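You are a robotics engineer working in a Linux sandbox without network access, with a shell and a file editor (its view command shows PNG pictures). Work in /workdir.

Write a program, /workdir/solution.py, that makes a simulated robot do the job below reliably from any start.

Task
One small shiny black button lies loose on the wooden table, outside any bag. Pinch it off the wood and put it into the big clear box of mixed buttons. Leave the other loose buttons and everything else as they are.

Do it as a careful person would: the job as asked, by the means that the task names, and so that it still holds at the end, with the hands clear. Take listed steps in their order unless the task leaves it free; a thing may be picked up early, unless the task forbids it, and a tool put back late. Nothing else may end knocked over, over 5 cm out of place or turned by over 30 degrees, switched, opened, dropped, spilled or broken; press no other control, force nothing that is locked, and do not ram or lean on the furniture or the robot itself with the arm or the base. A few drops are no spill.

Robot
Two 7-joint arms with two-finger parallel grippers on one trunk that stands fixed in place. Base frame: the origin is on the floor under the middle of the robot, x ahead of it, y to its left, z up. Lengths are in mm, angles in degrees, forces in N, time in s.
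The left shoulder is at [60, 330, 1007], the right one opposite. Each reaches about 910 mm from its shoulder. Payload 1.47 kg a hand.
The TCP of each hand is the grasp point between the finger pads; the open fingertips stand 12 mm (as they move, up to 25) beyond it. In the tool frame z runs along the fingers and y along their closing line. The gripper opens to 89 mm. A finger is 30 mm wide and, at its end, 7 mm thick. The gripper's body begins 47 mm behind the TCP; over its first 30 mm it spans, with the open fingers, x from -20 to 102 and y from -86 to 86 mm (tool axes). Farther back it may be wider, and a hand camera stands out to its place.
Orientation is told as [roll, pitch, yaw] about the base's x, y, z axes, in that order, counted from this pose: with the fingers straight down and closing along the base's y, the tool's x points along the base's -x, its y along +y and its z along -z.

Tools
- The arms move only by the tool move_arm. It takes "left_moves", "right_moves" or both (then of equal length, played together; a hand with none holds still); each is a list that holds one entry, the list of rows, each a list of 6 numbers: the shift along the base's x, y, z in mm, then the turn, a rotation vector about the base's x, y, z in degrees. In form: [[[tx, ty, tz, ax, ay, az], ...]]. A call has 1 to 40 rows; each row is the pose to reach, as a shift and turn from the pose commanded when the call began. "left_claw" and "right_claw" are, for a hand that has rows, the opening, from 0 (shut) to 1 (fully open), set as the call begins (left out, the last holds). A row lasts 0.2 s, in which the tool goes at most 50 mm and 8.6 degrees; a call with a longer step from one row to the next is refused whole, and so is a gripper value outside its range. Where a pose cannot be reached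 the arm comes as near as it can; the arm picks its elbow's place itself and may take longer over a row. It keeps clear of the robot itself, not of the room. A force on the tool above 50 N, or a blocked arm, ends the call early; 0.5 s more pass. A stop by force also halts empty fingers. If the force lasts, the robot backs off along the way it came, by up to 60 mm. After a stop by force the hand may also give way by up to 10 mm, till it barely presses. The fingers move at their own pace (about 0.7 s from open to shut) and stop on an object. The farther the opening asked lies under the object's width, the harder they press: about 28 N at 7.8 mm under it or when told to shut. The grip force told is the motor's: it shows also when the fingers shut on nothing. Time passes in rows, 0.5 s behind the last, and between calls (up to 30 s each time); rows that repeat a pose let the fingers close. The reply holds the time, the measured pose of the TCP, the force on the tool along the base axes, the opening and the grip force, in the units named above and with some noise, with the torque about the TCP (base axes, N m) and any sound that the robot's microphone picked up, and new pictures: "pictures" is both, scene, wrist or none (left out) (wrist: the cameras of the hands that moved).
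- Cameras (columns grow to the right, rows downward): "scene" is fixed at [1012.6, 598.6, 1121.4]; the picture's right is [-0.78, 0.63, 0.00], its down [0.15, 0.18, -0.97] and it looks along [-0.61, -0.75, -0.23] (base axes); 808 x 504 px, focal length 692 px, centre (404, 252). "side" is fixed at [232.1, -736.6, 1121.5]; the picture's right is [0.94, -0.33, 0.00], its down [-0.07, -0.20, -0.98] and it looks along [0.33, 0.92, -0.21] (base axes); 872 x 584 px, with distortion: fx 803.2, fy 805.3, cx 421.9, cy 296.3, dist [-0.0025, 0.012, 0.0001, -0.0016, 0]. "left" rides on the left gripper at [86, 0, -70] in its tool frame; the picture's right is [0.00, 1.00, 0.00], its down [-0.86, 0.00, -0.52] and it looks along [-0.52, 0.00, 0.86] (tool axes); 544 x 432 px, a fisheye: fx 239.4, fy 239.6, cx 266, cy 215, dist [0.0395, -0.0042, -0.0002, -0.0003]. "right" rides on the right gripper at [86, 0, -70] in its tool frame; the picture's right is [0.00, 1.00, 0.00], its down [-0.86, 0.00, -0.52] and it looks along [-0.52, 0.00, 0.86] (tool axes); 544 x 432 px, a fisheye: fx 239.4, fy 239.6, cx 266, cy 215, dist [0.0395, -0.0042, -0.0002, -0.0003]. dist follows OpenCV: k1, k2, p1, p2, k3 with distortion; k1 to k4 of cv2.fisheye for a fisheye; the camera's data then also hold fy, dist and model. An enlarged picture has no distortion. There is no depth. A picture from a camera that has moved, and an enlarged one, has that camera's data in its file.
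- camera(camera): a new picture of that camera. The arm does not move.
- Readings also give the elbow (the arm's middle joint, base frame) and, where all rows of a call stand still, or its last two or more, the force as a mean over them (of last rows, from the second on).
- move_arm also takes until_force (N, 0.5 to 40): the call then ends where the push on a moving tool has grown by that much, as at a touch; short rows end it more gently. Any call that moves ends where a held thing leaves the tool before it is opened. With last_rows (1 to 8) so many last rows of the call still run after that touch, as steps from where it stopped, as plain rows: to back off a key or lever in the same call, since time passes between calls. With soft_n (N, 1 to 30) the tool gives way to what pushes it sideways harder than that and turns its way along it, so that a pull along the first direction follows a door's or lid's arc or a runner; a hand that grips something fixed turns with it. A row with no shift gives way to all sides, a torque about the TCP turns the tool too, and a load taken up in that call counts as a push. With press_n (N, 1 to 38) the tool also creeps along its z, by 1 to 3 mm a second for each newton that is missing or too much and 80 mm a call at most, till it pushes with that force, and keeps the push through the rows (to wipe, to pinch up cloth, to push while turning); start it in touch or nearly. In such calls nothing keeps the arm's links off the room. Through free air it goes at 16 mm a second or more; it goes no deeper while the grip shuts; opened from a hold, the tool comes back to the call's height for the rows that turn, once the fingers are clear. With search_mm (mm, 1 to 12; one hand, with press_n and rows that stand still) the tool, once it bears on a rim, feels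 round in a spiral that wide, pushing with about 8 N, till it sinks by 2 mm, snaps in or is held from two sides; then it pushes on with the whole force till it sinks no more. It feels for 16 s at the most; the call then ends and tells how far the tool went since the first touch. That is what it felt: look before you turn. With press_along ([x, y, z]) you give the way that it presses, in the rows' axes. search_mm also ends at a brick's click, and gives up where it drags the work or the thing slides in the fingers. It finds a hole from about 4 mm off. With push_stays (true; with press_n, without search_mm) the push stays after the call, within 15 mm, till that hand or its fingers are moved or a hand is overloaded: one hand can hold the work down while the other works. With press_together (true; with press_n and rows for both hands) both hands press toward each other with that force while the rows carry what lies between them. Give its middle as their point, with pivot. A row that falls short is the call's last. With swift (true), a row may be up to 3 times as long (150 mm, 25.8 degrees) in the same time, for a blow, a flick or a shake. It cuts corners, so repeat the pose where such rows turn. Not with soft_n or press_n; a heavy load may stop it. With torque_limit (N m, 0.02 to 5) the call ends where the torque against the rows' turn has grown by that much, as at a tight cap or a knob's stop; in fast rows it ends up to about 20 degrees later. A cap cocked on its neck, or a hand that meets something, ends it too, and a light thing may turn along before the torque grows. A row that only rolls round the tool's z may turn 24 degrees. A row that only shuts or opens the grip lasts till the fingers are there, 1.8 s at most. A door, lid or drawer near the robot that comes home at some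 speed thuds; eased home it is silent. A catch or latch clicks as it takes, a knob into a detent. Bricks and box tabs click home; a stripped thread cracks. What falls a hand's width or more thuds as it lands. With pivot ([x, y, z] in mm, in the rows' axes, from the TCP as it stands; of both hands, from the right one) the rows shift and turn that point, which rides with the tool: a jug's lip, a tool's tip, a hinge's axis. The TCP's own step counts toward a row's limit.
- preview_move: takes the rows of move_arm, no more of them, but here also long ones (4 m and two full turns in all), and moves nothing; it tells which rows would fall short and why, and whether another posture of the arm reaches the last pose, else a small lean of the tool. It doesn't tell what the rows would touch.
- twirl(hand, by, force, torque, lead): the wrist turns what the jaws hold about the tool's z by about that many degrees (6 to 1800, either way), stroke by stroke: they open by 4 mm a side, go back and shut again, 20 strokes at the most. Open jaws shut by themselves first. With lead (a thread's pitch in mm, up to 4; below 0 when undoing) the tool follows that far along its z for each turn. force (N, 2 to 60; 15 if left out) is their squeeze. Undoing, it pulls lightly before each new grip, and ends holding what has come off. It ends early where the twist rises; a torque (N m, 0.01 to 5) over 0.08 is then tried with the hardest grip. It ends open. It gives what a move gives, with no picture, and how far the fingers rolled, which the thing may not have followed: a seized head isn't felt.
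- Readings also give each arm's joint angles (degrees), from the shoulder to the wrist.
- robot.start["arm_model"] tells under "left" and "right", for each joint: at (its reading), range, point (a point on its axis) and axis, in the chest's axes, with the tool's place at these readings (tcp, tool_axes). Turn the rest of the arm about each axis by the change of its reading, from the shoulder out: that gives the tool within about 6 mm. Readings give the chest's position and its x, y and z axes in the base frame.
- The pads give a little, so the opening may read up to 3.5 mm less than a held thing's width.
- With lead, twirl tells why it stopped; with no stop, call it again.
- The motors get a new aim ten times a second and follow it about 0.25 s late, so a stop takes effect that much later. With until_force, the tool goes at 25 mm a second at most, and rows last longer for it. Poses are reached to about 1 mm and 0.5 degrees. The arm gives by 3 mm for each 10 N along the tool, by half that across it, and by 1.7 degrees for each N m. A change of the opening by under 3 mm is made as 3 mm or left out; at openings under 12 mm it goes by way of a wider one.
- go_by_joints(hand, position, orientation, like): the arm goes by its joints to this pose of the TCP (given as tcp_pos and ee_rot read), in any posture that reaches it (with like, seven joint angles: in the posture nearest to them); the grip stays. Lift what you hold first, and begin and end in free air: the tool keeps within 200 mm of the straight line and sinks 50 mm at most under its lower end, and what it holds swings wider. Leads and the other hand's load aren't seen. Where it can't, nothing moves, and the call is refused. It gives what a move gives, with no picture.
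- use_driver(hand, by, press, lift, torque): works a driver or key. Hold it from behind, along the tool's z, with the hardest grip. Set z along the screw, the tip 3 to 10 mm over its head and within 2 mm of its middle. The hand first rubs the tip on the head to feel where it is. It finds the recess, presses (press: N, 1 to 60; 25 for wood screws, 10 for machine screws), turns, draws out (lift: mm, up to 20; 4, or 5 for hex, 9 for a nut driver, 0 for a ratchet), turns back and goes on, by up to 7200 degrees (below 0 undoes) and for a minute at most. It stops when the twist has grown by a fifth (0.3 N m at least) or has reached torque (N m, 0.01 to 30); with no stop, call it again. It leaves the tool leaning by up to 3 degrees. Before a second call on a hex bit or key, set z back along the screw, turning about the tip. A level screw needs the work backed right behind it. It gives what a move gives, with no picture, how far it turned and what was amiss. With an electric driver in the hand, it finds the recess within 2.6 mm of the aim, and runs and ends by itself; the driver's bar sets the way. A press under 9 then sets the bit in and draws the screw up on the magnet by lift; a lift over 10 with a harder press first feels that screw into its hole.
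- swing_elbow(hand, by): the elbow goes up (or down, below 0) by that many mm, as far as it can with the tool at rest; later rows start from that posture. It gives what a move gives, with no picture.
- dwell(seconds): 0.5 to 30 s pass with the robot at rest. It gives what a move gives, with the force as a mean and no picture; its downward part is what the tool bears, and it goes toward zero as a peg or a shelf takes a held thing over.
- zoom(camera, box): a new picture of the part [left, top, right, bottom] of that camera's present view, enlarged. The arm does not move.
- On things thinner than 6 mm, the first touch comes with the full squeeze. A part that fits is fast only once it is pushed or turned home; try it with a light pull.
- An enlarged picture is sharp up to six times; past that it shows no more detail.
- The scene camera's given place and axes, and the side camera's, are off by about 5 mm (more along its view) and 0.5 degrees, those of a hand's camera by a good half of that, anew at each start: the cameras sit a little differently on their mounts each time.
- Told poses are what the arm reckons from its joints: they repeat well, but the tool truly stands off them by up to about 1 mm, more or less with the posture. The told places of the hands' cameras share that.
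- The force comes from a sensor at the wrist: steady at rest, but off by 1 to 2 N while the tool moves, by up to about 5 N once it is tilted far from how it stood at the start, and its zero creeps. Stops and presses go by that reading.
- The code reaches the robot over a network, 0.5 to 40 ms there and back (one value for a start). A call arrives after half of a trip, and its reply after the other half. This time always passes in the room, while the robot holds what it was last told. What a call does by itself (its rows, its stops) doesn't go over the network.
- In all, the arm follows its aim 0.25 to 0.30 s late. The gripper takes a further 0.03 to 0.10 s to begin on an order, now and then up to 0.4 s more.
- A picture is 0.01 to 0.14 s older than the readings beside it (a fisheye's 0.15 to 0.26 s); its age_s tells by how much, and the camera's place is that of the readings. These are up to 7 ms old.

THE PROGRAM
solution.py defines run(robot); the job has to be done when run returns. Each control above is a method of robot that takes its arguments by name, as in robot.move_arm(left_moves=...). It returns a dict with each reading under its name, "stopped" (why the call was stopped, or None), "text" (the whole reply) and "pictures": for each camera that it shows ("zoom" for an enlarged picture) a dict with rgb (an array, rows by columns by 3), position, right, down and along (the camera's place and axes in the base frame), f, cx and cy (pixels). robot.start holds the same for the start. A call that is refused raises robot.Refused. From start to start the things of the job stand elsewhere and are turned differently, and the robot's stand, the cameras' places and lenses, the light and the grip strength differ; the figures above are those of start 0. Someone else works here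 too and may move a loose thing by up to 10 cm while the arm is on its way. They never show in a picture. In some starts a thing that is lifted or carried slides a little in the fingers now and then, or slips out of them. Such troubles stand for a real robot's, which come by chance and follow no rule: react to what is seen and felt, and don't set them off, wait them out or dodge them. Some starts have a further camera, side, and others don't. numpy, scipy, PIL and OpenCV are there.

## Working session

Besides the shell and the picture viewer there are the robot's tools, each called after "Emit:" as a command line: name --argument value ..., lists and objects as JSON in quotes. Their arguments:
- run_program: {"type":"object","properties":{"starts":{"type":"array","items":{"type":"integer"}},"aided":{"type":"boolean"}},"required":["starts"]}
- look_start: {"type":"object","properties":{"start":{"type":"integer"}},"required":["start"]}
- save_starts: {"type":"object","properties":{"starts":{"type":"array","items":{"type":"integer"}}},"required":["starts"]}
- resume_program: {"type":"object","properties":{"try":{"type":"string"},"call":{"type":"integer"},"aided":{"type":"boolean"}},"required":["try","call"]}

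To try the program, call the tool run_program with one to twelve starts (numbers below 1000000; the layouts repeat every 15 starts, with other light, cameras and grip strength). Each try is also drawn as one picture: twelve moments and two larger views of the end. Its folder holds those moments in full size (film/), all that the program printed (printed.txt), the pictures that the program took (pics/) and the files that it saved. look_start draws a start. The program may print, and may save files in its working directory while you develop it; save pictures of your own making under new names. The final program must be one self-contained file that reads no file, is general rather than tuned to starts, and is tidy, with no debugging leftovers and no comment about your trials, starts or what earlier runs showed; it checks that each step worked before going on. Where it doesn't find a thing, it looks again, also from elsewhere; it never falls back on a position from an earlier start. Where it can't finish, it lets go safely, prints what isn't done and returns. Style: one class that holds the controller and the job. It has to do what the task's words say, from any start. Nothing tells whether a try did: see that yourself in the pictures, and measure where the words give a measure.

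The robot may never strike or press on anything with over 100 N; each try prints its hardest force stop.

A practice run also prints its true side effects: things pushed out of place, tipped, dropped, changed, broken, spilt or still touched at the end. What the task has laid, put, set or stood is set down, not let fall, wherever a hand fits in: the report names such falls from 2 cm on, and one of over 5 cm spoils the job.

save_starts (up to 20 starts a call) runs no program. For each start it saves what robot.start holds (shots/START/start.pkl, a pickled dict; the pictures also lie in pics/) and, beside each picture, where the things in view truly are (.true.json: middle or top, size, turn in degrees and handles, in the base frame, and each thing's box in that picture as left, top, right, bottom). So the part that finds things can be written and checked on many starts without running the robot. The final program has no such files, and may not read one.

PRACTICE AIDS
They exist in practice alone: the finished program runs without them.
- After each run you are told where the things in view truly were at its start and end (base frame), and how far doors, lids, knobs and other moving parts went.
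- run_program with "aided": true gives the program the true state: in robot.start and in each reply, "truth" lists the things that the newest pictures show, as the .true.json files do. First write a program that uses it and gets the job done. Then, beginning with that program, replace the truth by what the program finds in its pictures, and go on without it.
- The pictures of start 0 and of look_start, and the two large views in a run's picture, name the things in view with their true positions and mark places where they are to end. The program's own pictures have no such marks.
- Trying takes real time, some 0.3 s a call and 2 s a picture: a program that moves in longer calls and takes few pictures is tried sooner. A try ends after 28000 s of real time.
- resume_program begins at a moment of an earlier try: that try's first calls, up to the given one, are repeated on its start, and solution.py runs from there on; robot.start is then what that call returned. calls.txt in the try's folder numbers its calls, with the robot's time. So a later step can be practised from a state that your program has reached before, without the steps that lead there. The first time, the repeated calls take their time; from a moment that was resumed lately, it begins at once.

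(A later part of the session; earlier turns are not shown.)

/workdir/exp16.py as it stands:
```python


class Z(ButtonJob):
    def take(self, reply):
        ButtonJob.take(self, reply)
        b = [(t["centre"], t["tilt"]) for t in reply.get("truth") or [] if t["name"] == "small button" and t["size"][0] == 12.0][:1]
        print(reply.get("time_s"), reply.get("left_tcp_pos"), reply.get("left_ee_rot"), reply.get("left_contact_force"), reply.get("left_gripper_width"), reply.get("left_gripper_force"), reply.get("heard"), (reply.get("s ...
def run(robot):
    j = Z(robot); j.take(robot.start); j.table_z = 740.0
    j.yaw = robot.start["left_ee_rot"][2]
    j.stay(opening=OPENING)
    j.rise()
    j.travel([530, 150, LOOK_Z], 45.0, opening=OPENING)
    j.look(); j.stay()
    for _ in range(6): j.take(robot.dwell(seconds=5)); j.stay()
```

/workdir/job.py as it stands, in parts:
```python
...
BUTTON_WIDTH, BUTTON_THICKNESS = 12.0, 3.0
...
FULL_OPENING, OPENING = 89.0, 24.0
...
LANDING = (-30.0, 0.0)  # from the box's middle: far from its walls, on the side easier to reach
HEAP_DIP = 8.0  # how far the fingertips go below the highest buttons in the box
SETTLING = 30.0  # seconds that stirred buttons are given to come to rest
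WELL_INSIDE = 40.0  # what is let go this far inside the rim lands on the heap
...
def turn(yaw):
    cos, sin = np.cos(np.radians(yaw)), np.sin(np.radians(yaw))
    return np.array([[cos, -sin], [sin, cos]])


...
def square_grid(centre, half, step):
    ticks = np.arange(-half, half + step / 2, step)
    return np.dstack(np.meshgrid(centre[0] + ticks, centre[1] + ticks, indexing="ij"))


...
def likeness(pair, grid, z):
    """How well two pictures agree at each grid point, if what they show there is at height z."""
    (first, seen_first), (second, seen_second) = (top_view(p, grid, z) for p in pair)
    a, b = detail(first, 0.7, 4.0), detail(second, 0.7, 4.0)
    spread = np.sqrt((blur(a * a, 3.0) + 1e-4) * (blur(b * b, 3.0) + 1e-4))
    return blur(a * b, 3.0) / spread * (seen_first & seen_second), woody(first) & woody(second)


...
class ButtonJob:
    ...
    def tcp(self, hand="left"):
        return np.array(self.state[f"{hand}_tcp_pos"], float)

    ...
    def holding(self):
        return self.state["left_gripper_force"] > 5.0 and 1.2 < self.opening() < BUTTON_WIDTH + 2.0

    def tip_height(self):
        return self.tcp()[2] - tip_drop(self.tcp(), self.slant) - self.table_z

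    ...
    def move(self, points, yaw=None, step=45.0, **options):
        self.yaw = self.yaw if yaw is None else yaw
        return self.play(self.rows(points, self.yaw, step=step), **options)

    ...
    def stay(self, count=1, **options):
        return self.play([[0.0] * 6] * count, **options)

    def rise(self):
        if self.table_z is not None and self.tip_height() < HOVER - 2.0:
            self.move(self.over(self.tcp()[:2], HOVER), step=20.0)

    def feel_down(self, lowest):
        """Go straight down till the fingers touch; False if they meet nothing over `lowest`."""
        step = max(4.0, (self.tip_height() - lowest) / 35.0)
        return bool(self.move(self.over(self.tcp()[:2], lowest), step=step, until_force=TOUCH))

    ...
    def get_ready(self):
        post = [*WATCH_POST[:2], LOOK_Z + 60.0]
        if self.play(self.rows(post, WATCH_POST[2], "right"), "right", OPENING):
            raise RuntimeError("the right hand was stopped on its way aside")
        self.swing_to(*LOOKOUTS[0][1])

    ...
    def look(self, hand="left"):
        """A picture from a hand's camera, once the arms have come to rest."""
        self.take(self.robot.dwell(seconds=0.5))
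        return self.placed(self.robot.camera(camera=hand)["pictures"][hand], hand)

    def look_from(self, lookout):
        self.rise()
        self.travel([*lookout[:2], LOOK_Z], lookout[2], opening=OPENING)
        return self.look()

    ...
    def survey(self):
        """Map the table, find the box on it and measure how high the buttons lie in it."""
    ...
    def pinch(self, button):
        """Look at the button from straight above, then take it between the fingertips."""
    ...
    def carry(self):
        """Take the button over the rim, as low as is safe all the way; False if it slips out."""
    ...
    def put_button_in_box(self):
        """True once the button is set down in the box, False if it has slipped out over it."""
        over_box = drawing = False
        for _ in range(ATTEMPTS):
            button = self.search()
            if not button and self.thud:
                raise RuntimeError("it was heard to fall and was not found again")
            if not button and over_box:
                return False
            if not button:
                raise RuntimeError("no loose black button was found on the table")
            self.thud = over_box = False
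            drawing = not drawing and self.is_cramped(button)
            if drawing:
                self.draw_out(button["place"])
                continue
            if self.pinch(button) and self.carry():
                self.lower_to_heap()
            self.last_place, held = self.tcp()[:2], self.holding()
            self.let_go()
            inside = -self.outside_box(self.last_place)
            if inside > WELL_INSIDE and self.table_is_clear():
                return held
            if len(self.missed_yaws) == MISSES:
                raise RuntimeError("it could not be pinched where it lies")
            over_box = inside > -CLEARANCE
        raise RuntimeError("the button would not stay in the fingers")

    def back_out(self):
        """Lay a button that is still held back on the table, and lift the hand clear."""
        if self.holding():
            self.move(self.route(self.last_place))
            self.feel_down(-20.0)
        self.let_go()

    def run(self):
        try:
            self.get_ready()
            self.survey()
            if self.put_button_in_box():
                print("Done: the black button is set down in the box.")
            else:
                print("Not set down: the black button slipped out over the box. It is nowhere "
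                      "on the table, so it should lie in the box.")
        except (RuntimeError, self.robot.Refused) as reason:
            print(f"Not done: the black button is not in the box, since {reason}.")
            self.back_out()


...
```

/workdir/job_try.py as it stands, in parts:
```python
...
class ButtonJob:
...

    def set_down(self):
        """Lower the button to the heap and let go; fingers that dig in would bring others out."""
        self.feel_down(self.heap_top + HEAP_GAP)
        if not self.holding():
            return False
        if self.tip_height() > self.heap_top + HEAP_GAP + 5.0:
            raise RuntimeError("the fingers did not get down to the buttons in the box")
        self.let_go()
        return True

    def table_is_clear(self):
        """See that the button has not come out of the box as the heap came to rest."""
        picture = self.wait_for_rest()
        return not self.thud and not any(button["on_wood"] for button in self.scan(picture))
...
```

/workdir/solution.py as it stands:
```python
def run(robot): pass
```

Emit:
resume_program --try "064_start1004" --call 30 --aided true

```text
start 1004: the program ran to its end; ended at 45 s after 0 calls; force stops 0; side effects: button black is still touched; picture: runs/067_start1004/film.png
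truly, at the start (base frame, mm): small button middle [421.0, 186.0, 741.0], turned -65.0 degrees; button box middle [722.0, -70.0, 779.0], turned -44.0 degrees; baseball cap middle [577.0, 317.0, 768.0]; zip bag middle [581.0, 124.0, 740.0]; large button middle [608.0, 44.0, 742.0], turned 52.0 degrees
truly, at the end (base frame, mm): small button middle [692.0, -70.0, 800.0], turned -65.0 degrees; button box middle [722.0, -70.0, 779.0], turned -44.0 degrees; large button middle [608.0, 44.0, 742.0], turned 52.0 degrees; large button middle [778.0, 40.0, 742.0], turned 110.0 degrees; large button middle [625.0, 71.0, 742.0], turned 12.0 degrees; large button middle [652.0, 87.0, 742.0], turned -28.0 degrees; small button middle [692.0, 109.0, 741.0], turned 79.0 degrees; bag of large cream buttons middle [822.0, 84.0, 753.0], turned -45.0 degrees; bag of small yellow buttons middle [878.0, 39.0, 752.0], turned -45.0 degrees; zip bag middle [720.0, 133.0, 741.0]; bag of small yellow buttons middle [892.0, -20.0, 749.0], turned -45.0 degrees; zip bag middle [776.0, 124.0, 743.0]; zip bag middle [581.0, 124.0, 740.0]; bag of blue buttons middle [877.0, 69.0, 748.0], turned -45.0 degrees; new zip bag middle [921.0, -125.0, 745.0]; bag of blue buttons middle [839.0, 117.0, 746.0], turned -45.0 degrees
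```

Emit:
resume_program --try "064_start1008" --call 30 --aided true

```text
start 1008: the program ran to its end; ended at 44 s after 0 calls; force stops 0; side effects: button black is still touched; picture: runs/068_start1008/film.png
truly, at the start (base frame, mm): small button middle [439.0, 176.0, 741.0], turned 110.0 degrees; button box middle [687.0, -35.0, 779.0], turned -44.0 degrees; baseball cap middle [542.0, 352.0, 768.0]; zip bag middle [546.0, 160.0, 740.0]; large button middle [590.0, 107.0, 742.0], turned 12.0 degrees; large button middle [573.0, 79.0, 742.0], turned 52.0 degrees; large button middle [616.0, 122.0, 742.0], turned -28.0 degrees; small button middle [656.0, 144.0, 741.0], turned 79.0 degrees; zip bag middle [685.0, 169.0, 741.0]; zip bag middle [716.0, 244.0, 741.0]; zip bag middle [716.0, 227.0, 740.0]
truly, at the end (base frame, mm): small button middle [656.0, -33.0, 798.0], turned 110.0 degrees; button box middle [687.0, -35.0, 779.0], turned -44.0 degrees; large button middle [743.0, 75.0, 742.0], turned 110.0 degrees; large button middle [573.0, 79.0, 742.0], turned 52.0 degrees; large button middle [590.0, 107.0, 742.0], turned 12.0 degrees; large button middle [616.0, 122.0, 742.0], turned -28.0 degrees; small button middle [656.0, 144.0, 741.0], turned 79.0 degrees; bag of large cream buttons middle [787.0, 119.0, 753.0], turned -45.0 degrees; bag of small yellow buttons middle [843.0, 74.0, 752.0], turned -45.0 degrees; zip bag middle [685.0, 169.0, 741.0]; bag of small yellow buttons middle [857.0, 15.0, 749.0], turned -45.0 degrees; zip bag middle [741.0, 159.0, 743.0]; zip bag middle [546.0, 160.0, 740.0]; bag of blue buttons middle [841.0, 104.0, 748.0], turned -45.0 degrees; new zip bag middle [885.0, -89.0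, 745.0]; bag of blue buttons middle [804.0, 152.0, 746.0], turned -45.0 degrees
```

Emit:
resume_program --try "064_start1004" --call 33 --aided true

```text
start 1004: the program ran to its end; ended at 57 s after 0 calls; force stops 0; side effects: button black is still touched; picture: runs/069_start1004/film.png
truly, at the start (base frame, mm): small button middle [421.0, 186.0, 741.0], turned -65.0 degrees; button box middle [722.0, -70.0, 779.0], turned -44.0 degrees; baseball cap middle [577.0, 317.0, 768.0]; zip bag middle [581.0, 124.0, 740.0]; large button middle [608.0, 44.0, 742.0], turned 52.0 degrees
truly, at the end (base frame, mm): small button middle [692.0, -70.0, 807.0], turned -65.0 degrees; button box middle [722.0, -70.0, 779.0], turned -44.0 degrees; large button middle [608.0, 44.0, 742.0], turned 52.0 degrees; large button middle [778.0, 40.0, 742.0], turned 110.0 degrees; large button middle [625.0, 71.0, 742.0], turned 12.0 degrees; large button middle [652.0, 87.0, 742.0], turned -28.0 degrees; small button middle [692.0, 109.0, 741.0], turned 79.0 degrees; bag of large cream buttons middle [822.0, 84.0, 753.0], turned -45.0 degrees; bag of small yellow buttons middle [878.0, 39.0, 752.0], turned -45.0 degrees; zip bag middle [720.0, 133.0, 741.0]; bag of small yellow buttons middle [892.0, -20.0, 749.0], turned -45.0 degrees; zip bag middle [776.0, 124.0, 743.0]; zip bag middle [581.0, 124.0, 740.0]; bag of blue buttons middle [877.0, 69.0, 748.0], turned -45.0 degrees; bag of blue buttons middle [839.0, 117.0, 746.0], turned -45.0 degrees; new zip bag middle [921.0, -125.0, 745.0]
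```

Emit:
resume_program --try "064_start1008" --call 33 --aided true

```text
start 1008: the program ran to its end; ended at 56 s after 0 calls; force stops 0; side effects: button black is still touched; button black does not stay where it was left; picture: runs/070_start1008/film.png
truly, at the start (base frame, mm): small button middle [439.0, 176.0, 741.0], turned 110.0 degrees; button box middle [687.0, -35.0, 779.0], turned -44.0 degrees; baseball cap middle [542.0, 352.0, 768.0]; zip bag middle [546.0, 160.0, 740.0]; large button middle [590.0, 107.0, 742.0], turned 12.0 degrees; large button middle [573.0, 79.0, 742.0], turned 52.0 degrees; large button middle [616.0, 122.0, 742.0], turned -28.0 degrees; small button middle [656.0, 144.0, 741.0], turned 79.0 degrees; zip bag middle [685.0, 169.0, 741.0]; zip bag middle [716.0, 244.0, 741.0]; zip bag middle [716.0, 227.0, 740.0]
truly, at the end (base frame, mm): small button middle [655.0, -32.0, 804.0], turned 110.0 degrees; button box middle [687.0, -35.0, 779.0], turned -44.0 degrees; large button middle [743.0, 75.0, 742.0], turned 110.0 degrees; large button middle [573.0, 79.0, 742.0], turned 52.0 degrees; large button middle [590.0, 107.0, 742.0], turned 12.0 degrees; large button middle [616.0, 122.0, 742.0], turned -28.0 degrees; small button middle [656.0, 144.0, 741.0], turned 79.0 degrees; bag of large cream buttons middle [787.0, 119.0, 753.0], turned -45.0 degrees; bag of small yellow buttons middle [843.0, 74.0, 752.0], turned -45.0 degrees; zip bag middle [685.0, 169.0, 741.0]; bag of small yellow buttons middle [857.0, 15.0, 749.0], turned -45.0 degrees; zip bag middle [741.0, 159.0, 743.0]; zip bag middle [546.0, 160.0, 740.0]; bag of blue buttons middle [841.0, 104.0, 748.0], turned -45.0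 degrees; new zip bag middle [885.0, -89.0, 745.0]; bag of blue buttons middle [804.0, 152.0, 746.0], turned -45.0 degrees
```

```bash
cd /workdir && rm -f v/m.png; ls runs/064_start1004/pics/*left.png | tail -4; python3 - <<'EOF'
import glob, cv2, numpy as np
ims = []
for d in ("runs/064_start1004", "runs/064_start1008"):
    fs = sorted(glob.glob(d + "/pics/*left.png"))[-3:]
    for f in fs:
        im = cv2.imread(f)[100:400, 116:416]; im = cv2.resize(im, None, fx=1.6, fy=1.6, interpolation=cv2.INTER_CUBIC); cv2.putText(im, f[-22:], (5, 20), 0, .6, (0, 255, 255), 2); ims.append(im)
cv2.imwrite("v/m.png", np.vstack([np.hstack(ims[i:i+3]) for i in (0, 3)]))
EOF
```

```text
runs/064_start1004/pics/023_left.png
runs/064_start1004/pics/034_left.png
runs/064_start1004/pics/041_left.png
runs/064_start1004/pics/047_left.png
```

View /workdir/v/m.png

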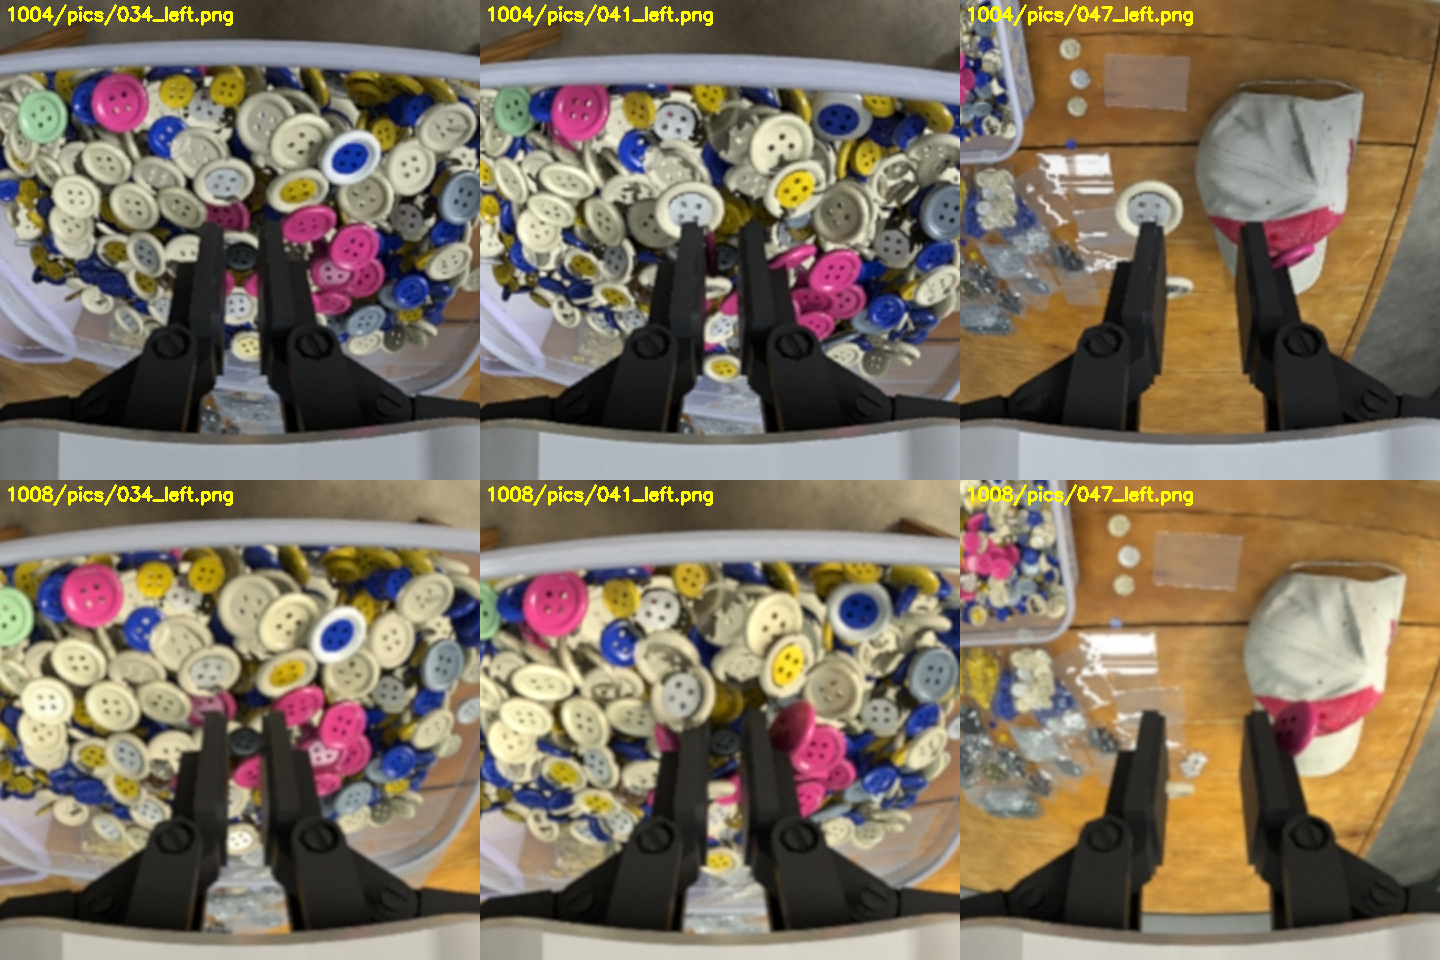

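```bash
cd /workdir && rm -f v/m.png; python3 - <<'EOF'
import glob, cv2, numpy as np
ims = []
for d in sorted(glob.glob("runs/05[012349]_start*") + glob.glob("runs/06[014]_start*")):
    f = sorted(glob.glob(d + "/pics/*left.png"))[-1]
    im = cv2.imread(f)[205:305, 206:326].copy(); im = cv2.resize(im, None, fx=1.1, fy=1.1, interpolation=cv2.INTER_CUBIC); cv2.putText(im, d.split("start")[1], (2, 12), 0, .45, (0, 255, 255), 1); ims.append(im)
while len(ims) % 12: ims.append(ims[0] * 0)
cv2.imwrite("v/m.png", np.vstack([np.hstack(ims[i:i+12]) for i in range(0, len(ims), 12)]))
EOF
```

```text
(no output)
```

View /workdir/v/m.png

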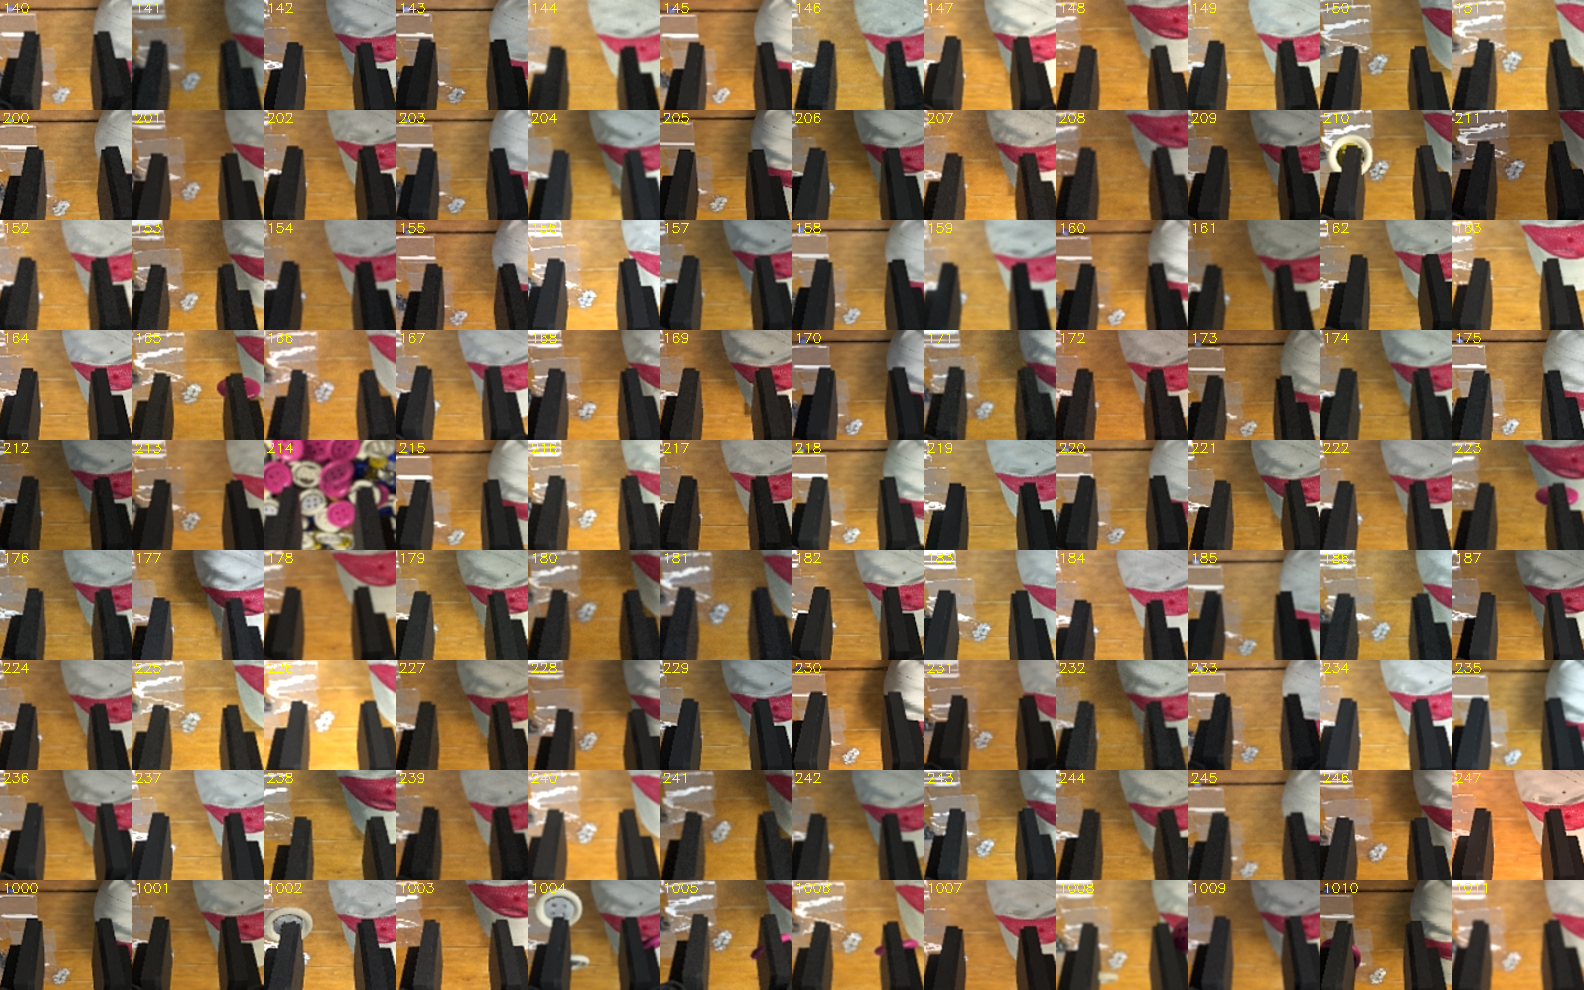

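```bash
cd /workdir && cat > exp16b.py <<'EOF'
def run(robot):
    j = Z(robot); j.take(robot.start); j.table_z = 740.0
    j.yaw = robot.start["left_ee_rot"][2]
    j.stay(opening=OPENING)
    for k in range(4): j.stay()
    j.rise(); j.move([300.0, 620.0, 1150.0], 150.0)
EOF
cat job.py exp16.py exp16b.py > solution.py
```

```text
(no output)
```

Emit:
resume_program --try "061_start243" --call 30 --aided true

```text
start 243: the program ran to its end; ended at 62 s after 7 calls; force stops 0; side effects: button black was dropped, not set down; small button was let fall 7 cm into its place; picture: runs/071_start243/film.png
truly, at the start (base frame, mm): small button middle [439.0, 176.0, 741.0], turned 110.0 degrees; button box middle [687.0, -35.0, 779.0], turned -44.0 degrees; baseball cap middle [542.0, 352.0, 768.0]; zip bag middle [546.0, 160.0, 740.0]; large button middle [590.0, 107.0, 742.0], turned 12.0 degrees; large button middle [573.0, 79.0, 742.0], turned 52.0 degrees; large button middle [616.0, 122.0, 742.0], turned -28.0 degrees; small button middle [656.0, 144.0, 741.0], turned 79.0 degrees
truly, at the end (base frame, mm): small button middle [649.0, -30.0, 791.0], turned 63.0 degrees; button box middle [687.0, -35.0, 779.0], turned -44.0 degrees
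53.2 [655.0, -34.0, 833.6] [0.0, 0.1, 45.0] [-0.1, 0.0, 0.1] 12.0 28.1 None  [([655.0, -34.0, 810.0], 0)]
54.1 [655.0, -34.0, 833.6] [0.0, 0.1, 45.0] [-0.3, 0.1, 0.2] 23.9 0.0 None  [([651.0, -38.0, 797.0], 32)]
54.9 [655.0, -34.0, 833.6] [0.0, 0.1, 45.0] [-0.1, 0.0, 0.1] 23.9 0.0 None  [([658.0, -38.0, 847.0], 71)]
55.6 [655.0, -34.0, 833.6] [0.0, 0.1, 45.0] [-0.2, 0.0, 0.0] 23.9 0.0 None  [([649.0, -30.0, 791.0], 18)]
56.4 [655.0, -34.0, 833.6] [0.0, 0.1, 45.0] [-0.1, 0.2, 0.2] 23.9 0.2 None  [([649.0, -30.0, 791.0], 19)]
57.1 [655.0, -34.0, 833.6] [0.0, 0.1, 45.0] [-0.2, 0.2, 0.0] 23.9 0.1 None  [([649.0, -30.0, 791.0], 21)]
58.2 [655.3, -34.2, 868.7] [0.0, 0.1, 45.0] [-0.2, -0.1, 0.0] 23.9 0.0 None  [([649.0, -30.0, 791.0], 23)]
62.4 [299.9, 619.7, 1149.9] [0.0, -0.3, 150.1] [0.2, -0.1, 0.0] 23.9 0.0 None  [([649.0, -30.0, 791.0], 24)]
```

```bash
cd /workdir && cat > exp18.py <<'EOF'


import pickle
class W(ButtonJob):
    def take(self, reply):
        ButtonJob.take(self, reply)
        b = [t for t in reply.get("truth") or [] if t["name"] == "small button" and t["size"][0] == 12.0]
        if b and reply.get("time_s"): self.rec.append((reply["time_s"], *b[0]["centre"], b[0]["tilt"]))
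    def lower_to_heap(self):
        dip, gap, hold = self.var
        a = self.look()
        touched = self.feel_down(self.heap_top - dip)
        b = self.look()
        g = square_grid(self.tcp()[:2], 50.0, 0.7)
        ag = np.array([likeness([a, b], g, self.table_z + z)[0] for z in (45, 52, 59, 66)]).max(0)
        self.stay()
        self.note += f" ncc={np.median(ag[ag != 0]):.2f} h={self.tip_height():.0f}" + (" FORCE" if touched else "") + ("" if self.holding() else " lateslip")
        self.i = len(self.rec) - 1
        self.stay(opening=gap); t = self.state["time_s"]
        while self.state["time_s"] < t + hold: self.stay()
    def table_is_clear(self):
        i = self.i if self.i is not None else len(self.rec) - 3
        self.look_from(self.lookouts[1])
        while self.state["time_s"] < self.rec[i][0] + WATCH: self.take(self.robot.dwell(seconds=0.5))
        R = np.array(self.rec[i:]); d = np.linalg.norm(np.diff(R[:, 1:4], axis=0), axis=1); t = R[1:, 0] - R[0, 0]
        L = np.c_[(R[:, 1:3] - self.box[0]) @ turn(self.box[1]), R[:, 3] - 740]
        self.note += " " + ">".join(",".join(f"{v:.0f}" for v in L[j]) for j in (0, -1)) + " | " + " ".join(f"{a:.0f}s:{b:.0f}" for a, b in zip(t, d) if b >= 2.5) + (" THUD" if self.thud else "")
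        pickle.dump((self.var, self.note, R, self.box), open("w.pkl", "wb"))
        return True
def run(robot):
    j = W(robot); j.rec = []; j.i = None; j.var = VARIANTS[np.random.default_rng().integers(len(VARIANTS))]; j.note = f"{j.var}"
    try:
        j.get_ready(); j.survey(); j.put_button_in_box()
    except RuntimeError as e: j.note += str(e); j.back_out()
    print(j.note)
    j.move([300.0, 620.0, 1150.0], 150.0)
EOF
cat job.py exp18.py > solution.py; printf 'WATCH = 70\nVARIANTS = [(2, 17, 10)]\n' >> solution.py; python3 -c "import solution"
cat > tips.py <<'EOF'
import glob, cv2, numpy as np, sys
ims = []
for d in sorted(sum((glob.glob(f"runs/{a}_start*") for a in sys.argv[1:]), [])):
    f = sorted(glob.glob(d + "/pics/*left.png"))[-1]
    im = cv2.imread(f)[205:305, 206:326].copy(); cv2.putText(im, d.split("start")[1], (2, 12), 0, .45, (0, 255, 255), 1); ims.append(im)
while len(ims) % 12: ims.append(ims[0] * 0)
cv2.imwrite("v/m.png", np.vstack([np.hstack(ims[i:i+12]) for i in range(0, len(ims), 12)]))
EOF
```

```text
(no output)
```

Emit:
run_program --starts '[1012,1013,1014,1015,1016,1017,1018,1019,1020,1021,1022,1023]' --aided true

```text
start 1012: the program ran to its end; ended at 118 s after 106 calls; force stops 0; side effects: small button was let fall 3 cm into its place; picture: runs/072_start1012/film.png
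truly, at the start (base frame, mm): small button middle [407.0, 206.0, 741.0], turned -171.0 degrees; button box middle [722.0, -71.0, 779.0], turned -44.0 degrees; baseball cap middle [578.0, 316.0, 768.0]
truly, at the end (base frame, mm): small button middle [684.0, -66.0, 791.0], turned 57.0 degrees; button box middle [722.0, -71.0, 779.0], turned -44.0 degrees
(2, 17, 10) ncc=0.42 h=72 FORCE lateslip -28,-20,52>-29,-21,51 |

start 1013: the program ran to its end; ended at 124 s after 111 calls; force stops 0; side effects: none; picture: runs/072_start1013/film.png
truly, at the start (base frame, mm): small button middle [450.0, 275.0, 741.0], turned -94.0 degrees; button box middle [722.0, 0.0, 779.0], turned -44.0 degrees; baseball cap middle [578.0, 387.0, 768.0]; zip bag middle [581.0, 195.0, 740.0]; large button middle [625.0, 142.0, 742.0], turned 12.0 degrees; large button middle [608.0, 114.0, 742.0], turned 52.0 degrees; large button middle [652.0, 157.0, 742.0], turned -28.0 degrees; small button middle [692.0, 179.0, 741.0], turned 79.0 degrees; zip bag middle [720.0, 204.0, 741.0]
truly, at the end (base frame, mm): small button middle [688.0, 7.0, 793.0], turned -85.0 degrees; button box middle [722.0, 0.0, 779.0], turned -44.0 degrees
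(2, 17, 10) ncc=0.95 h=69 -22,-21,71>-27,-21,53 | 1s:15

start 1014: the program ran to its end; ended at 114 s after 100 calls; force stops 0; side effects: small button was let fall 3 cm into its place; picture: runs/072_start1014/film.png
truly, at the start (base frame, mm): small button middle [421.0, 159.0, 741.0], turned 60.0 degrees; button box middle [722.0, -70.0, 779.0], turned -44.0 degrees; baseball cap middle [577.0, 317.0, 768.0]; zip bag middle [581.0, 124.0, 740.0]; large button middle [625.0, 71.0, 742.0], turned 12.0 degrees; large button middle [608.0, 44.0, 742.0], turned 52.0 degrees; large button middle [652.0, 87.0, 742.0], turned -28.0 degrees; small button middle [692.0, 109.0, 741.0], turned 79.0 degrees; zip bag middle [720.0, 133.0, 741.0]; zip bag middle [752.0, 209.0, 741.0]
truly, at the end (base frame, mm): small button middle [607.0, -53.0, 785.0], turned -27.0 degrees; button box middle [722.0, -70.0, 779.0], turned -44.0 degrees
(2, 17, 10) -89,-72,49>-93,-69,45 | 13s:8 14s:3 47s:3

start 1015: the program ran to its end; ended at 140 s after 128 calls; force stops 0; side effects: none; picture: runs/072_start1015/film.png
truly, at the start (base frame, mm): small button middle [428.0, 274.0, 741.0], turned 79.0 degrees; button box middle [722.0, 0.0, 779.0], turned -44.0 degrees; baseball cap middle [577.0, 387.0, 768.0]; zip bag middle [581.0, 195.0, 740.0]; large button middle [608.0, 114.0, 742.0], turned 52.0 degrees; large button middle [625.0, 142.0, 742.0], turned 12.0 degrees; large button middle [652.0, 158.0, 742.0], turned -28.0 degrees
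truly, at the end (base frame, mm): small button middle [685.0, 5.0, 793.0], turned -172.0 degrees; button box middle [722.0, 0.0, 779.0], turned -44.0 degrees
(2, 17, 10) ncc=0.96 h=68 -23,-19,69>-27,-21,53 | 1s:14

start 1016: the program ran to its end; ended at 123 s after 110 calls; force stops 0; side effects: none; picture: runs/072_start1016/film.png
truly, at the start (base frame, mm): small button middle [455.0, 189.0, 741.0], turned 50.0 degrees; button box middle [722.0, -70.0, 779.0], turned -44.0 degrees; large button middle [608.0, 44.0, 742.0], turned 52.0 degrees; large button middle [625.0, 71.0, 742.0], turned 12.0 degrees; baseball cap middle [577.0, 317.0, 768.0]; zip bag middle [581.0, 124.0, 740.0]
truly, at the end (base frame, mm): small button middle [696.0, -74.0, 793.0], turned 11.0 degrees; button box middle [722.0, -70.0, 779.0], turned -44.0 degrees
(2, 17, 10) ncc=0.95 h=68 -17,-21,73>-16,-22,53 | 1s:18

start 1017: the program ran to its end; ended at 122 s after 110 calls; force stops 0; side effects: none; picture: runs/072_start1017/film.png
truly, at the start (base frame, mm): small button middle [538.0, 53.0, 741.0], turned -79.0 degrees; button box middle [722.0, -71.0, 779.0], turned -44.0 degrees; zip bag middle [581.0, 124.0, 740.0]; baseball cap middle [578.0, 316.0, 768.0]; large button middle [608.0, 43.0, 742.0], turned 52.0 degrees; large button middle [625.0, 71.0, 742.0], turned 12.0 degrees; large button middle [652.0, 87.0, 742.0], turned -28.0 degrees; small button middle [692.0, 108.0, 741.0], turned 79.0 degrees; zip bag middle [720.0, 133.0, 741.0]; zip bag middle [752.0, 191.0, 740.0]; zip bag middle [752.0, 209.0, 741.0]
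truly, at the end (base frame, mm): small button middle [684.0, -67.0, 792.0], turned -115.0 degrees; button box middle [722.0, -71.0, 779.0], turned -44.0 degrees
(2, 17, 10) ncc=0.96 h=68 -17,-21,73>-26,-24,52 | 1s:18

start 1018: the program ran to its end; ended at 117 s after 105 calls; force stops 0; side effects: none; picture: runs/072_start1018/film.png
truly, at the start (base frame, mm): small button middle [401.0, 169.0, 741.0], turned -130.0 degrees; button box middle [687.0, -106.0, 779.0], turned -44.0 degrees; baseball cap middle [542.0, 281.0, 768.0]; large button middle [573.0, 8.0, 742.0], turned 52.0 degrees; large button middle [590.0, 36.0, 742.0], turned 12.0 degrees; zip bag middle [546.0, 89.0, 740.0]; large button middle [616.0, 51.0, 742.0], turned -28.0 degrees; small button middle [656.0, 73.0, 741.0], turned 79.0 degrees
truly, at the end (base frame, mm): small button middle [648.0, -99.0, 793.0], turned -103.0 degrees; button box middle [687.0, -106.0, 779.0], turned -44.0 degrees
(2, 17, 10) ncc=0.95 h=65 -19,-22,69>-27,-23,53 | 1s:18

start 1019: the program ran to its end; ended at 118 s after 108 calls; force stops 0; side effects: none; picture: runs/072_start1019/film.png
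truly, at the start (base frame, mm): small button middle [421.0, 186.0, 741.0], turned -65.0 degrees; button box middle [722.0, -70.0, 779.0], turned -44.0 degrees; baseball cap middle [577.0, 317.0, 768.0]; large button middle [608.0, 44.0, 742.0], turned 52.0 degrees; zip bag middle [581.0, 124.0, 740.0]; large button middle [625.0, 71.0, 742.0], turned 12.0 degrees; large button middle [652.0, 87.0, 742.0], turned -28.0 degrees
truly, at the end (base frame, mm): small button middle [682.0, -55.0, 794.0], turned 97.0 degrees; button box middle [722.0, -70.0, 779.0], turned -44.0 degrees
(2, 17, 10) ncc=0.95 h=68 -17,-19,73>-38,-14,54 | 1s:19 7s:15 29s:23 30s:25

start 1020: the program ran to its end; ended at 120 s after 111 calls; force stops 0; side effects: none; picture: runs/072_start1020/film.png
truly, at the start (base frame, mm): small button middle [443.0, 164.0, 741.0], turned 13.0 degrees; button box middle [652.0, -70.0, 779.0], turned -44.0 degrees; large button middle [538.0, 44.0, 742.0], turned 52.0 degrees; baseball cap middle [507.0, 317.0, 768.0]; zip bag middle [511.0, 124.0, 740.0]; large button middle [554.0, 71.0, 742.0], turned 12.0 degrees; large button middle [581.0, 87.0, 742.0], turned -28.0 degrees
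truly, at the end (base frame, mm): small button middle [615.0, -66.0, 792.0], turned 84.0 degrees; button box middle [652.0, -70.0, 779.0], turned -44.0 degrees
(2, 17, 10) ncc=0.97 h=69 -22,-21,71>-25,-24,52 | 1s:17

start 1021: the program ran to its end; ended at 121 s after 106 calls; force stops 0; side effects: none; picture: runs/072_start1021/film.png
truly, at the start (base frame, mm): small button middle [395.0, 206.0, 741.0], turned 1.0 degrees; button box middle [652.0, -70.0, 779.0], turned -44.0 degrees; baseball cap middle [507.0, 317.0, 768.0]; zip bag middle [511.0, 124.0, 740.0]; large button middle [554.0, 71.0, 742.0], turned 12.0 degrees; large button middle [581.0, 87.0, 742.0], turned -28.0 degrees; large button middle [538.0, 44.0, 742.0], turned 52.0 degrees; small button middle [621.0, 109.0, 741.0], turned 79.0 degrees; zip bag middle [649.0, 133.0, 741.0]; zip bag middle [681.0, 209.0, 741.0]; zip bag middle [681.0, 191.0, 740.0]
truly, at the end (base frame, mm): small button middle [616.0, -63.0, 794.0], turned 55.0 degrees; button box middle [652.0, -70.0, 779.0], turned -44.0 degrees
(2, 17, 10) ncc=0.95 h=68 -23,-22,70>-26,-22,54 | 1s:16

start 1022: the program ran to its end; ended at 118 s after 112 calls; force stops 0; side effects: none; picture: runs/072_start1022/film.png
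truly, at the start (base frame, mm): small button middle [536.0, 95.0, 741.0], turned 137.0 degrees; button box middle [722.0, -71.0, 779.0], turned -44.0 degrees; baseball cap middle [578.0, 316.0, 768.0]; zip bag middle [581.0, 124.0, 740.0]; large button middle [625.0, 71.0, 742.0], turned 12.0 degrees; large button middle [608.0, 43.0, 742.0], turned 52.0 degrees; large button middle [652.0, 87.0, 742.0], turned -28.0 degrees; small button middle [692.0, 108.0, 741.0], turned 79.0 degrees; zip bag middle [720.0, 133.0, 741.0]
truly, at the end (base frame, mm): small button middle [684.0, -61.0, 792.0], turned 74.0 degrees; button box middle [722.0, -71.0, 779.0], turned -44.0 degrees
(2, 17, 10) ncc=0.91 h=66 -17,-21,71>-28,-17,52 | 1s:17

start 1023: the program ran to its end; ended at 117 s after 107 calls; force stops 0; side effects: none; picture: runs/072_start1023/film.png
truly, at the start (base frame, mm): small button middle [439.0, 176.0, 741.0], turned 110.0 degrees; button box middle [687.0, -35.0, 779.0], turned -44.0 degrees; baseball cap middle [542.0, 352.0, 768.0]; zip bag middle [546.0, 160.0, 740.0]; large button middle [590.0, 107.0, 742.0], turned 12.0 degrees; large button middle [573.0, 79.0, 742.0], turned 52.0 degrees; large button middle [616.0, 122.0, 742.0], turned -28.0 degrees; small button middle [656.0, 144.0, 741.0], turned 79.0 degrees; zip bag middle [685.0, 169.0, 741.0]; zip bag middle [716.0, 244.0, 741.0]; zip bag middle [716.0, 227.0, 740.0]; zip bag middle [741.0, 159.0, 743.0]
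truly, at the end (base frame, mm): small button middle [659.0, -38.0, 792.0], turned 95.0 degrees; button box middle [687.0, -35.0, 779.0], turned -44.0 degrees
(2, 17, 10) ncc=0.96 h=70 -22,-21,72>-19,-19,52 | 1s:18
```

```bash
cd /workdir && python3 - <<'EOF'
s = open('job.py').read()
def rep(a, b):
    global s
    assert s.count(a) == 1, a
    s = s.replace(a, b)
a = s.index("    def lower_to_heap(self):"); b = s.index("    def table_is_clear(self):")
s = s[:a] + '''    def set_down(self):
        """Let the button go at the top of the heap; False if it slips out on the way down."""
        self.feel_down(self.heap_top - HEAP_DIP)
        if not self.holding():
            return False
        if self.tip_height() > self.heap_top + 5.0:
            raise RuntimeError("the fingers did not get down to the buttons in the box")
        # Barely open, the fingers cover the button, so it can't hop out as the heap gives way.
        self.stay(opening=BUTTON_WIDTH + 5.0)
        self.take(self.robot.dwell(seconds=SETTLING / 3))
        return True

''' + s[b:]
rep("HEAP_DIP = 8.0  # how far the fingertips go below the highest buttons in the box",
    "HEAP_DIP = 2.0  # how far the fingertips go below the heap's top; deeper, buttons cling to them")
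rep("SETTLING = 30.0  # seconds that stirred buttons are given to come to rest",
    "SETTLING = 30.0  # seconds that the heap is given to come to rest")
rep('''            if self.pinch(button) and self.carry():
                self.lower_to_heap()
            self.last_place, held = self.tcp()[:2], self.holding()
''', '''            placed = self.pinch(button) and self.carry() and self.set_down()
            self.last_place = self.tcp()[:2]
''')
rep("                return held\n", "                return placed\n")
rep("Not done: the black button is not in the box, since", "Not done: the black button is not set down in the box, since")
open('job.py','w').write(s)
EOF
awk 'length>100' job.py; cp job.py job_v13.py; cp job.py solution.py; python3 -c "import solution"; rm -f v/m.png; python3 tips.py 072
```

```text
(no output)
```

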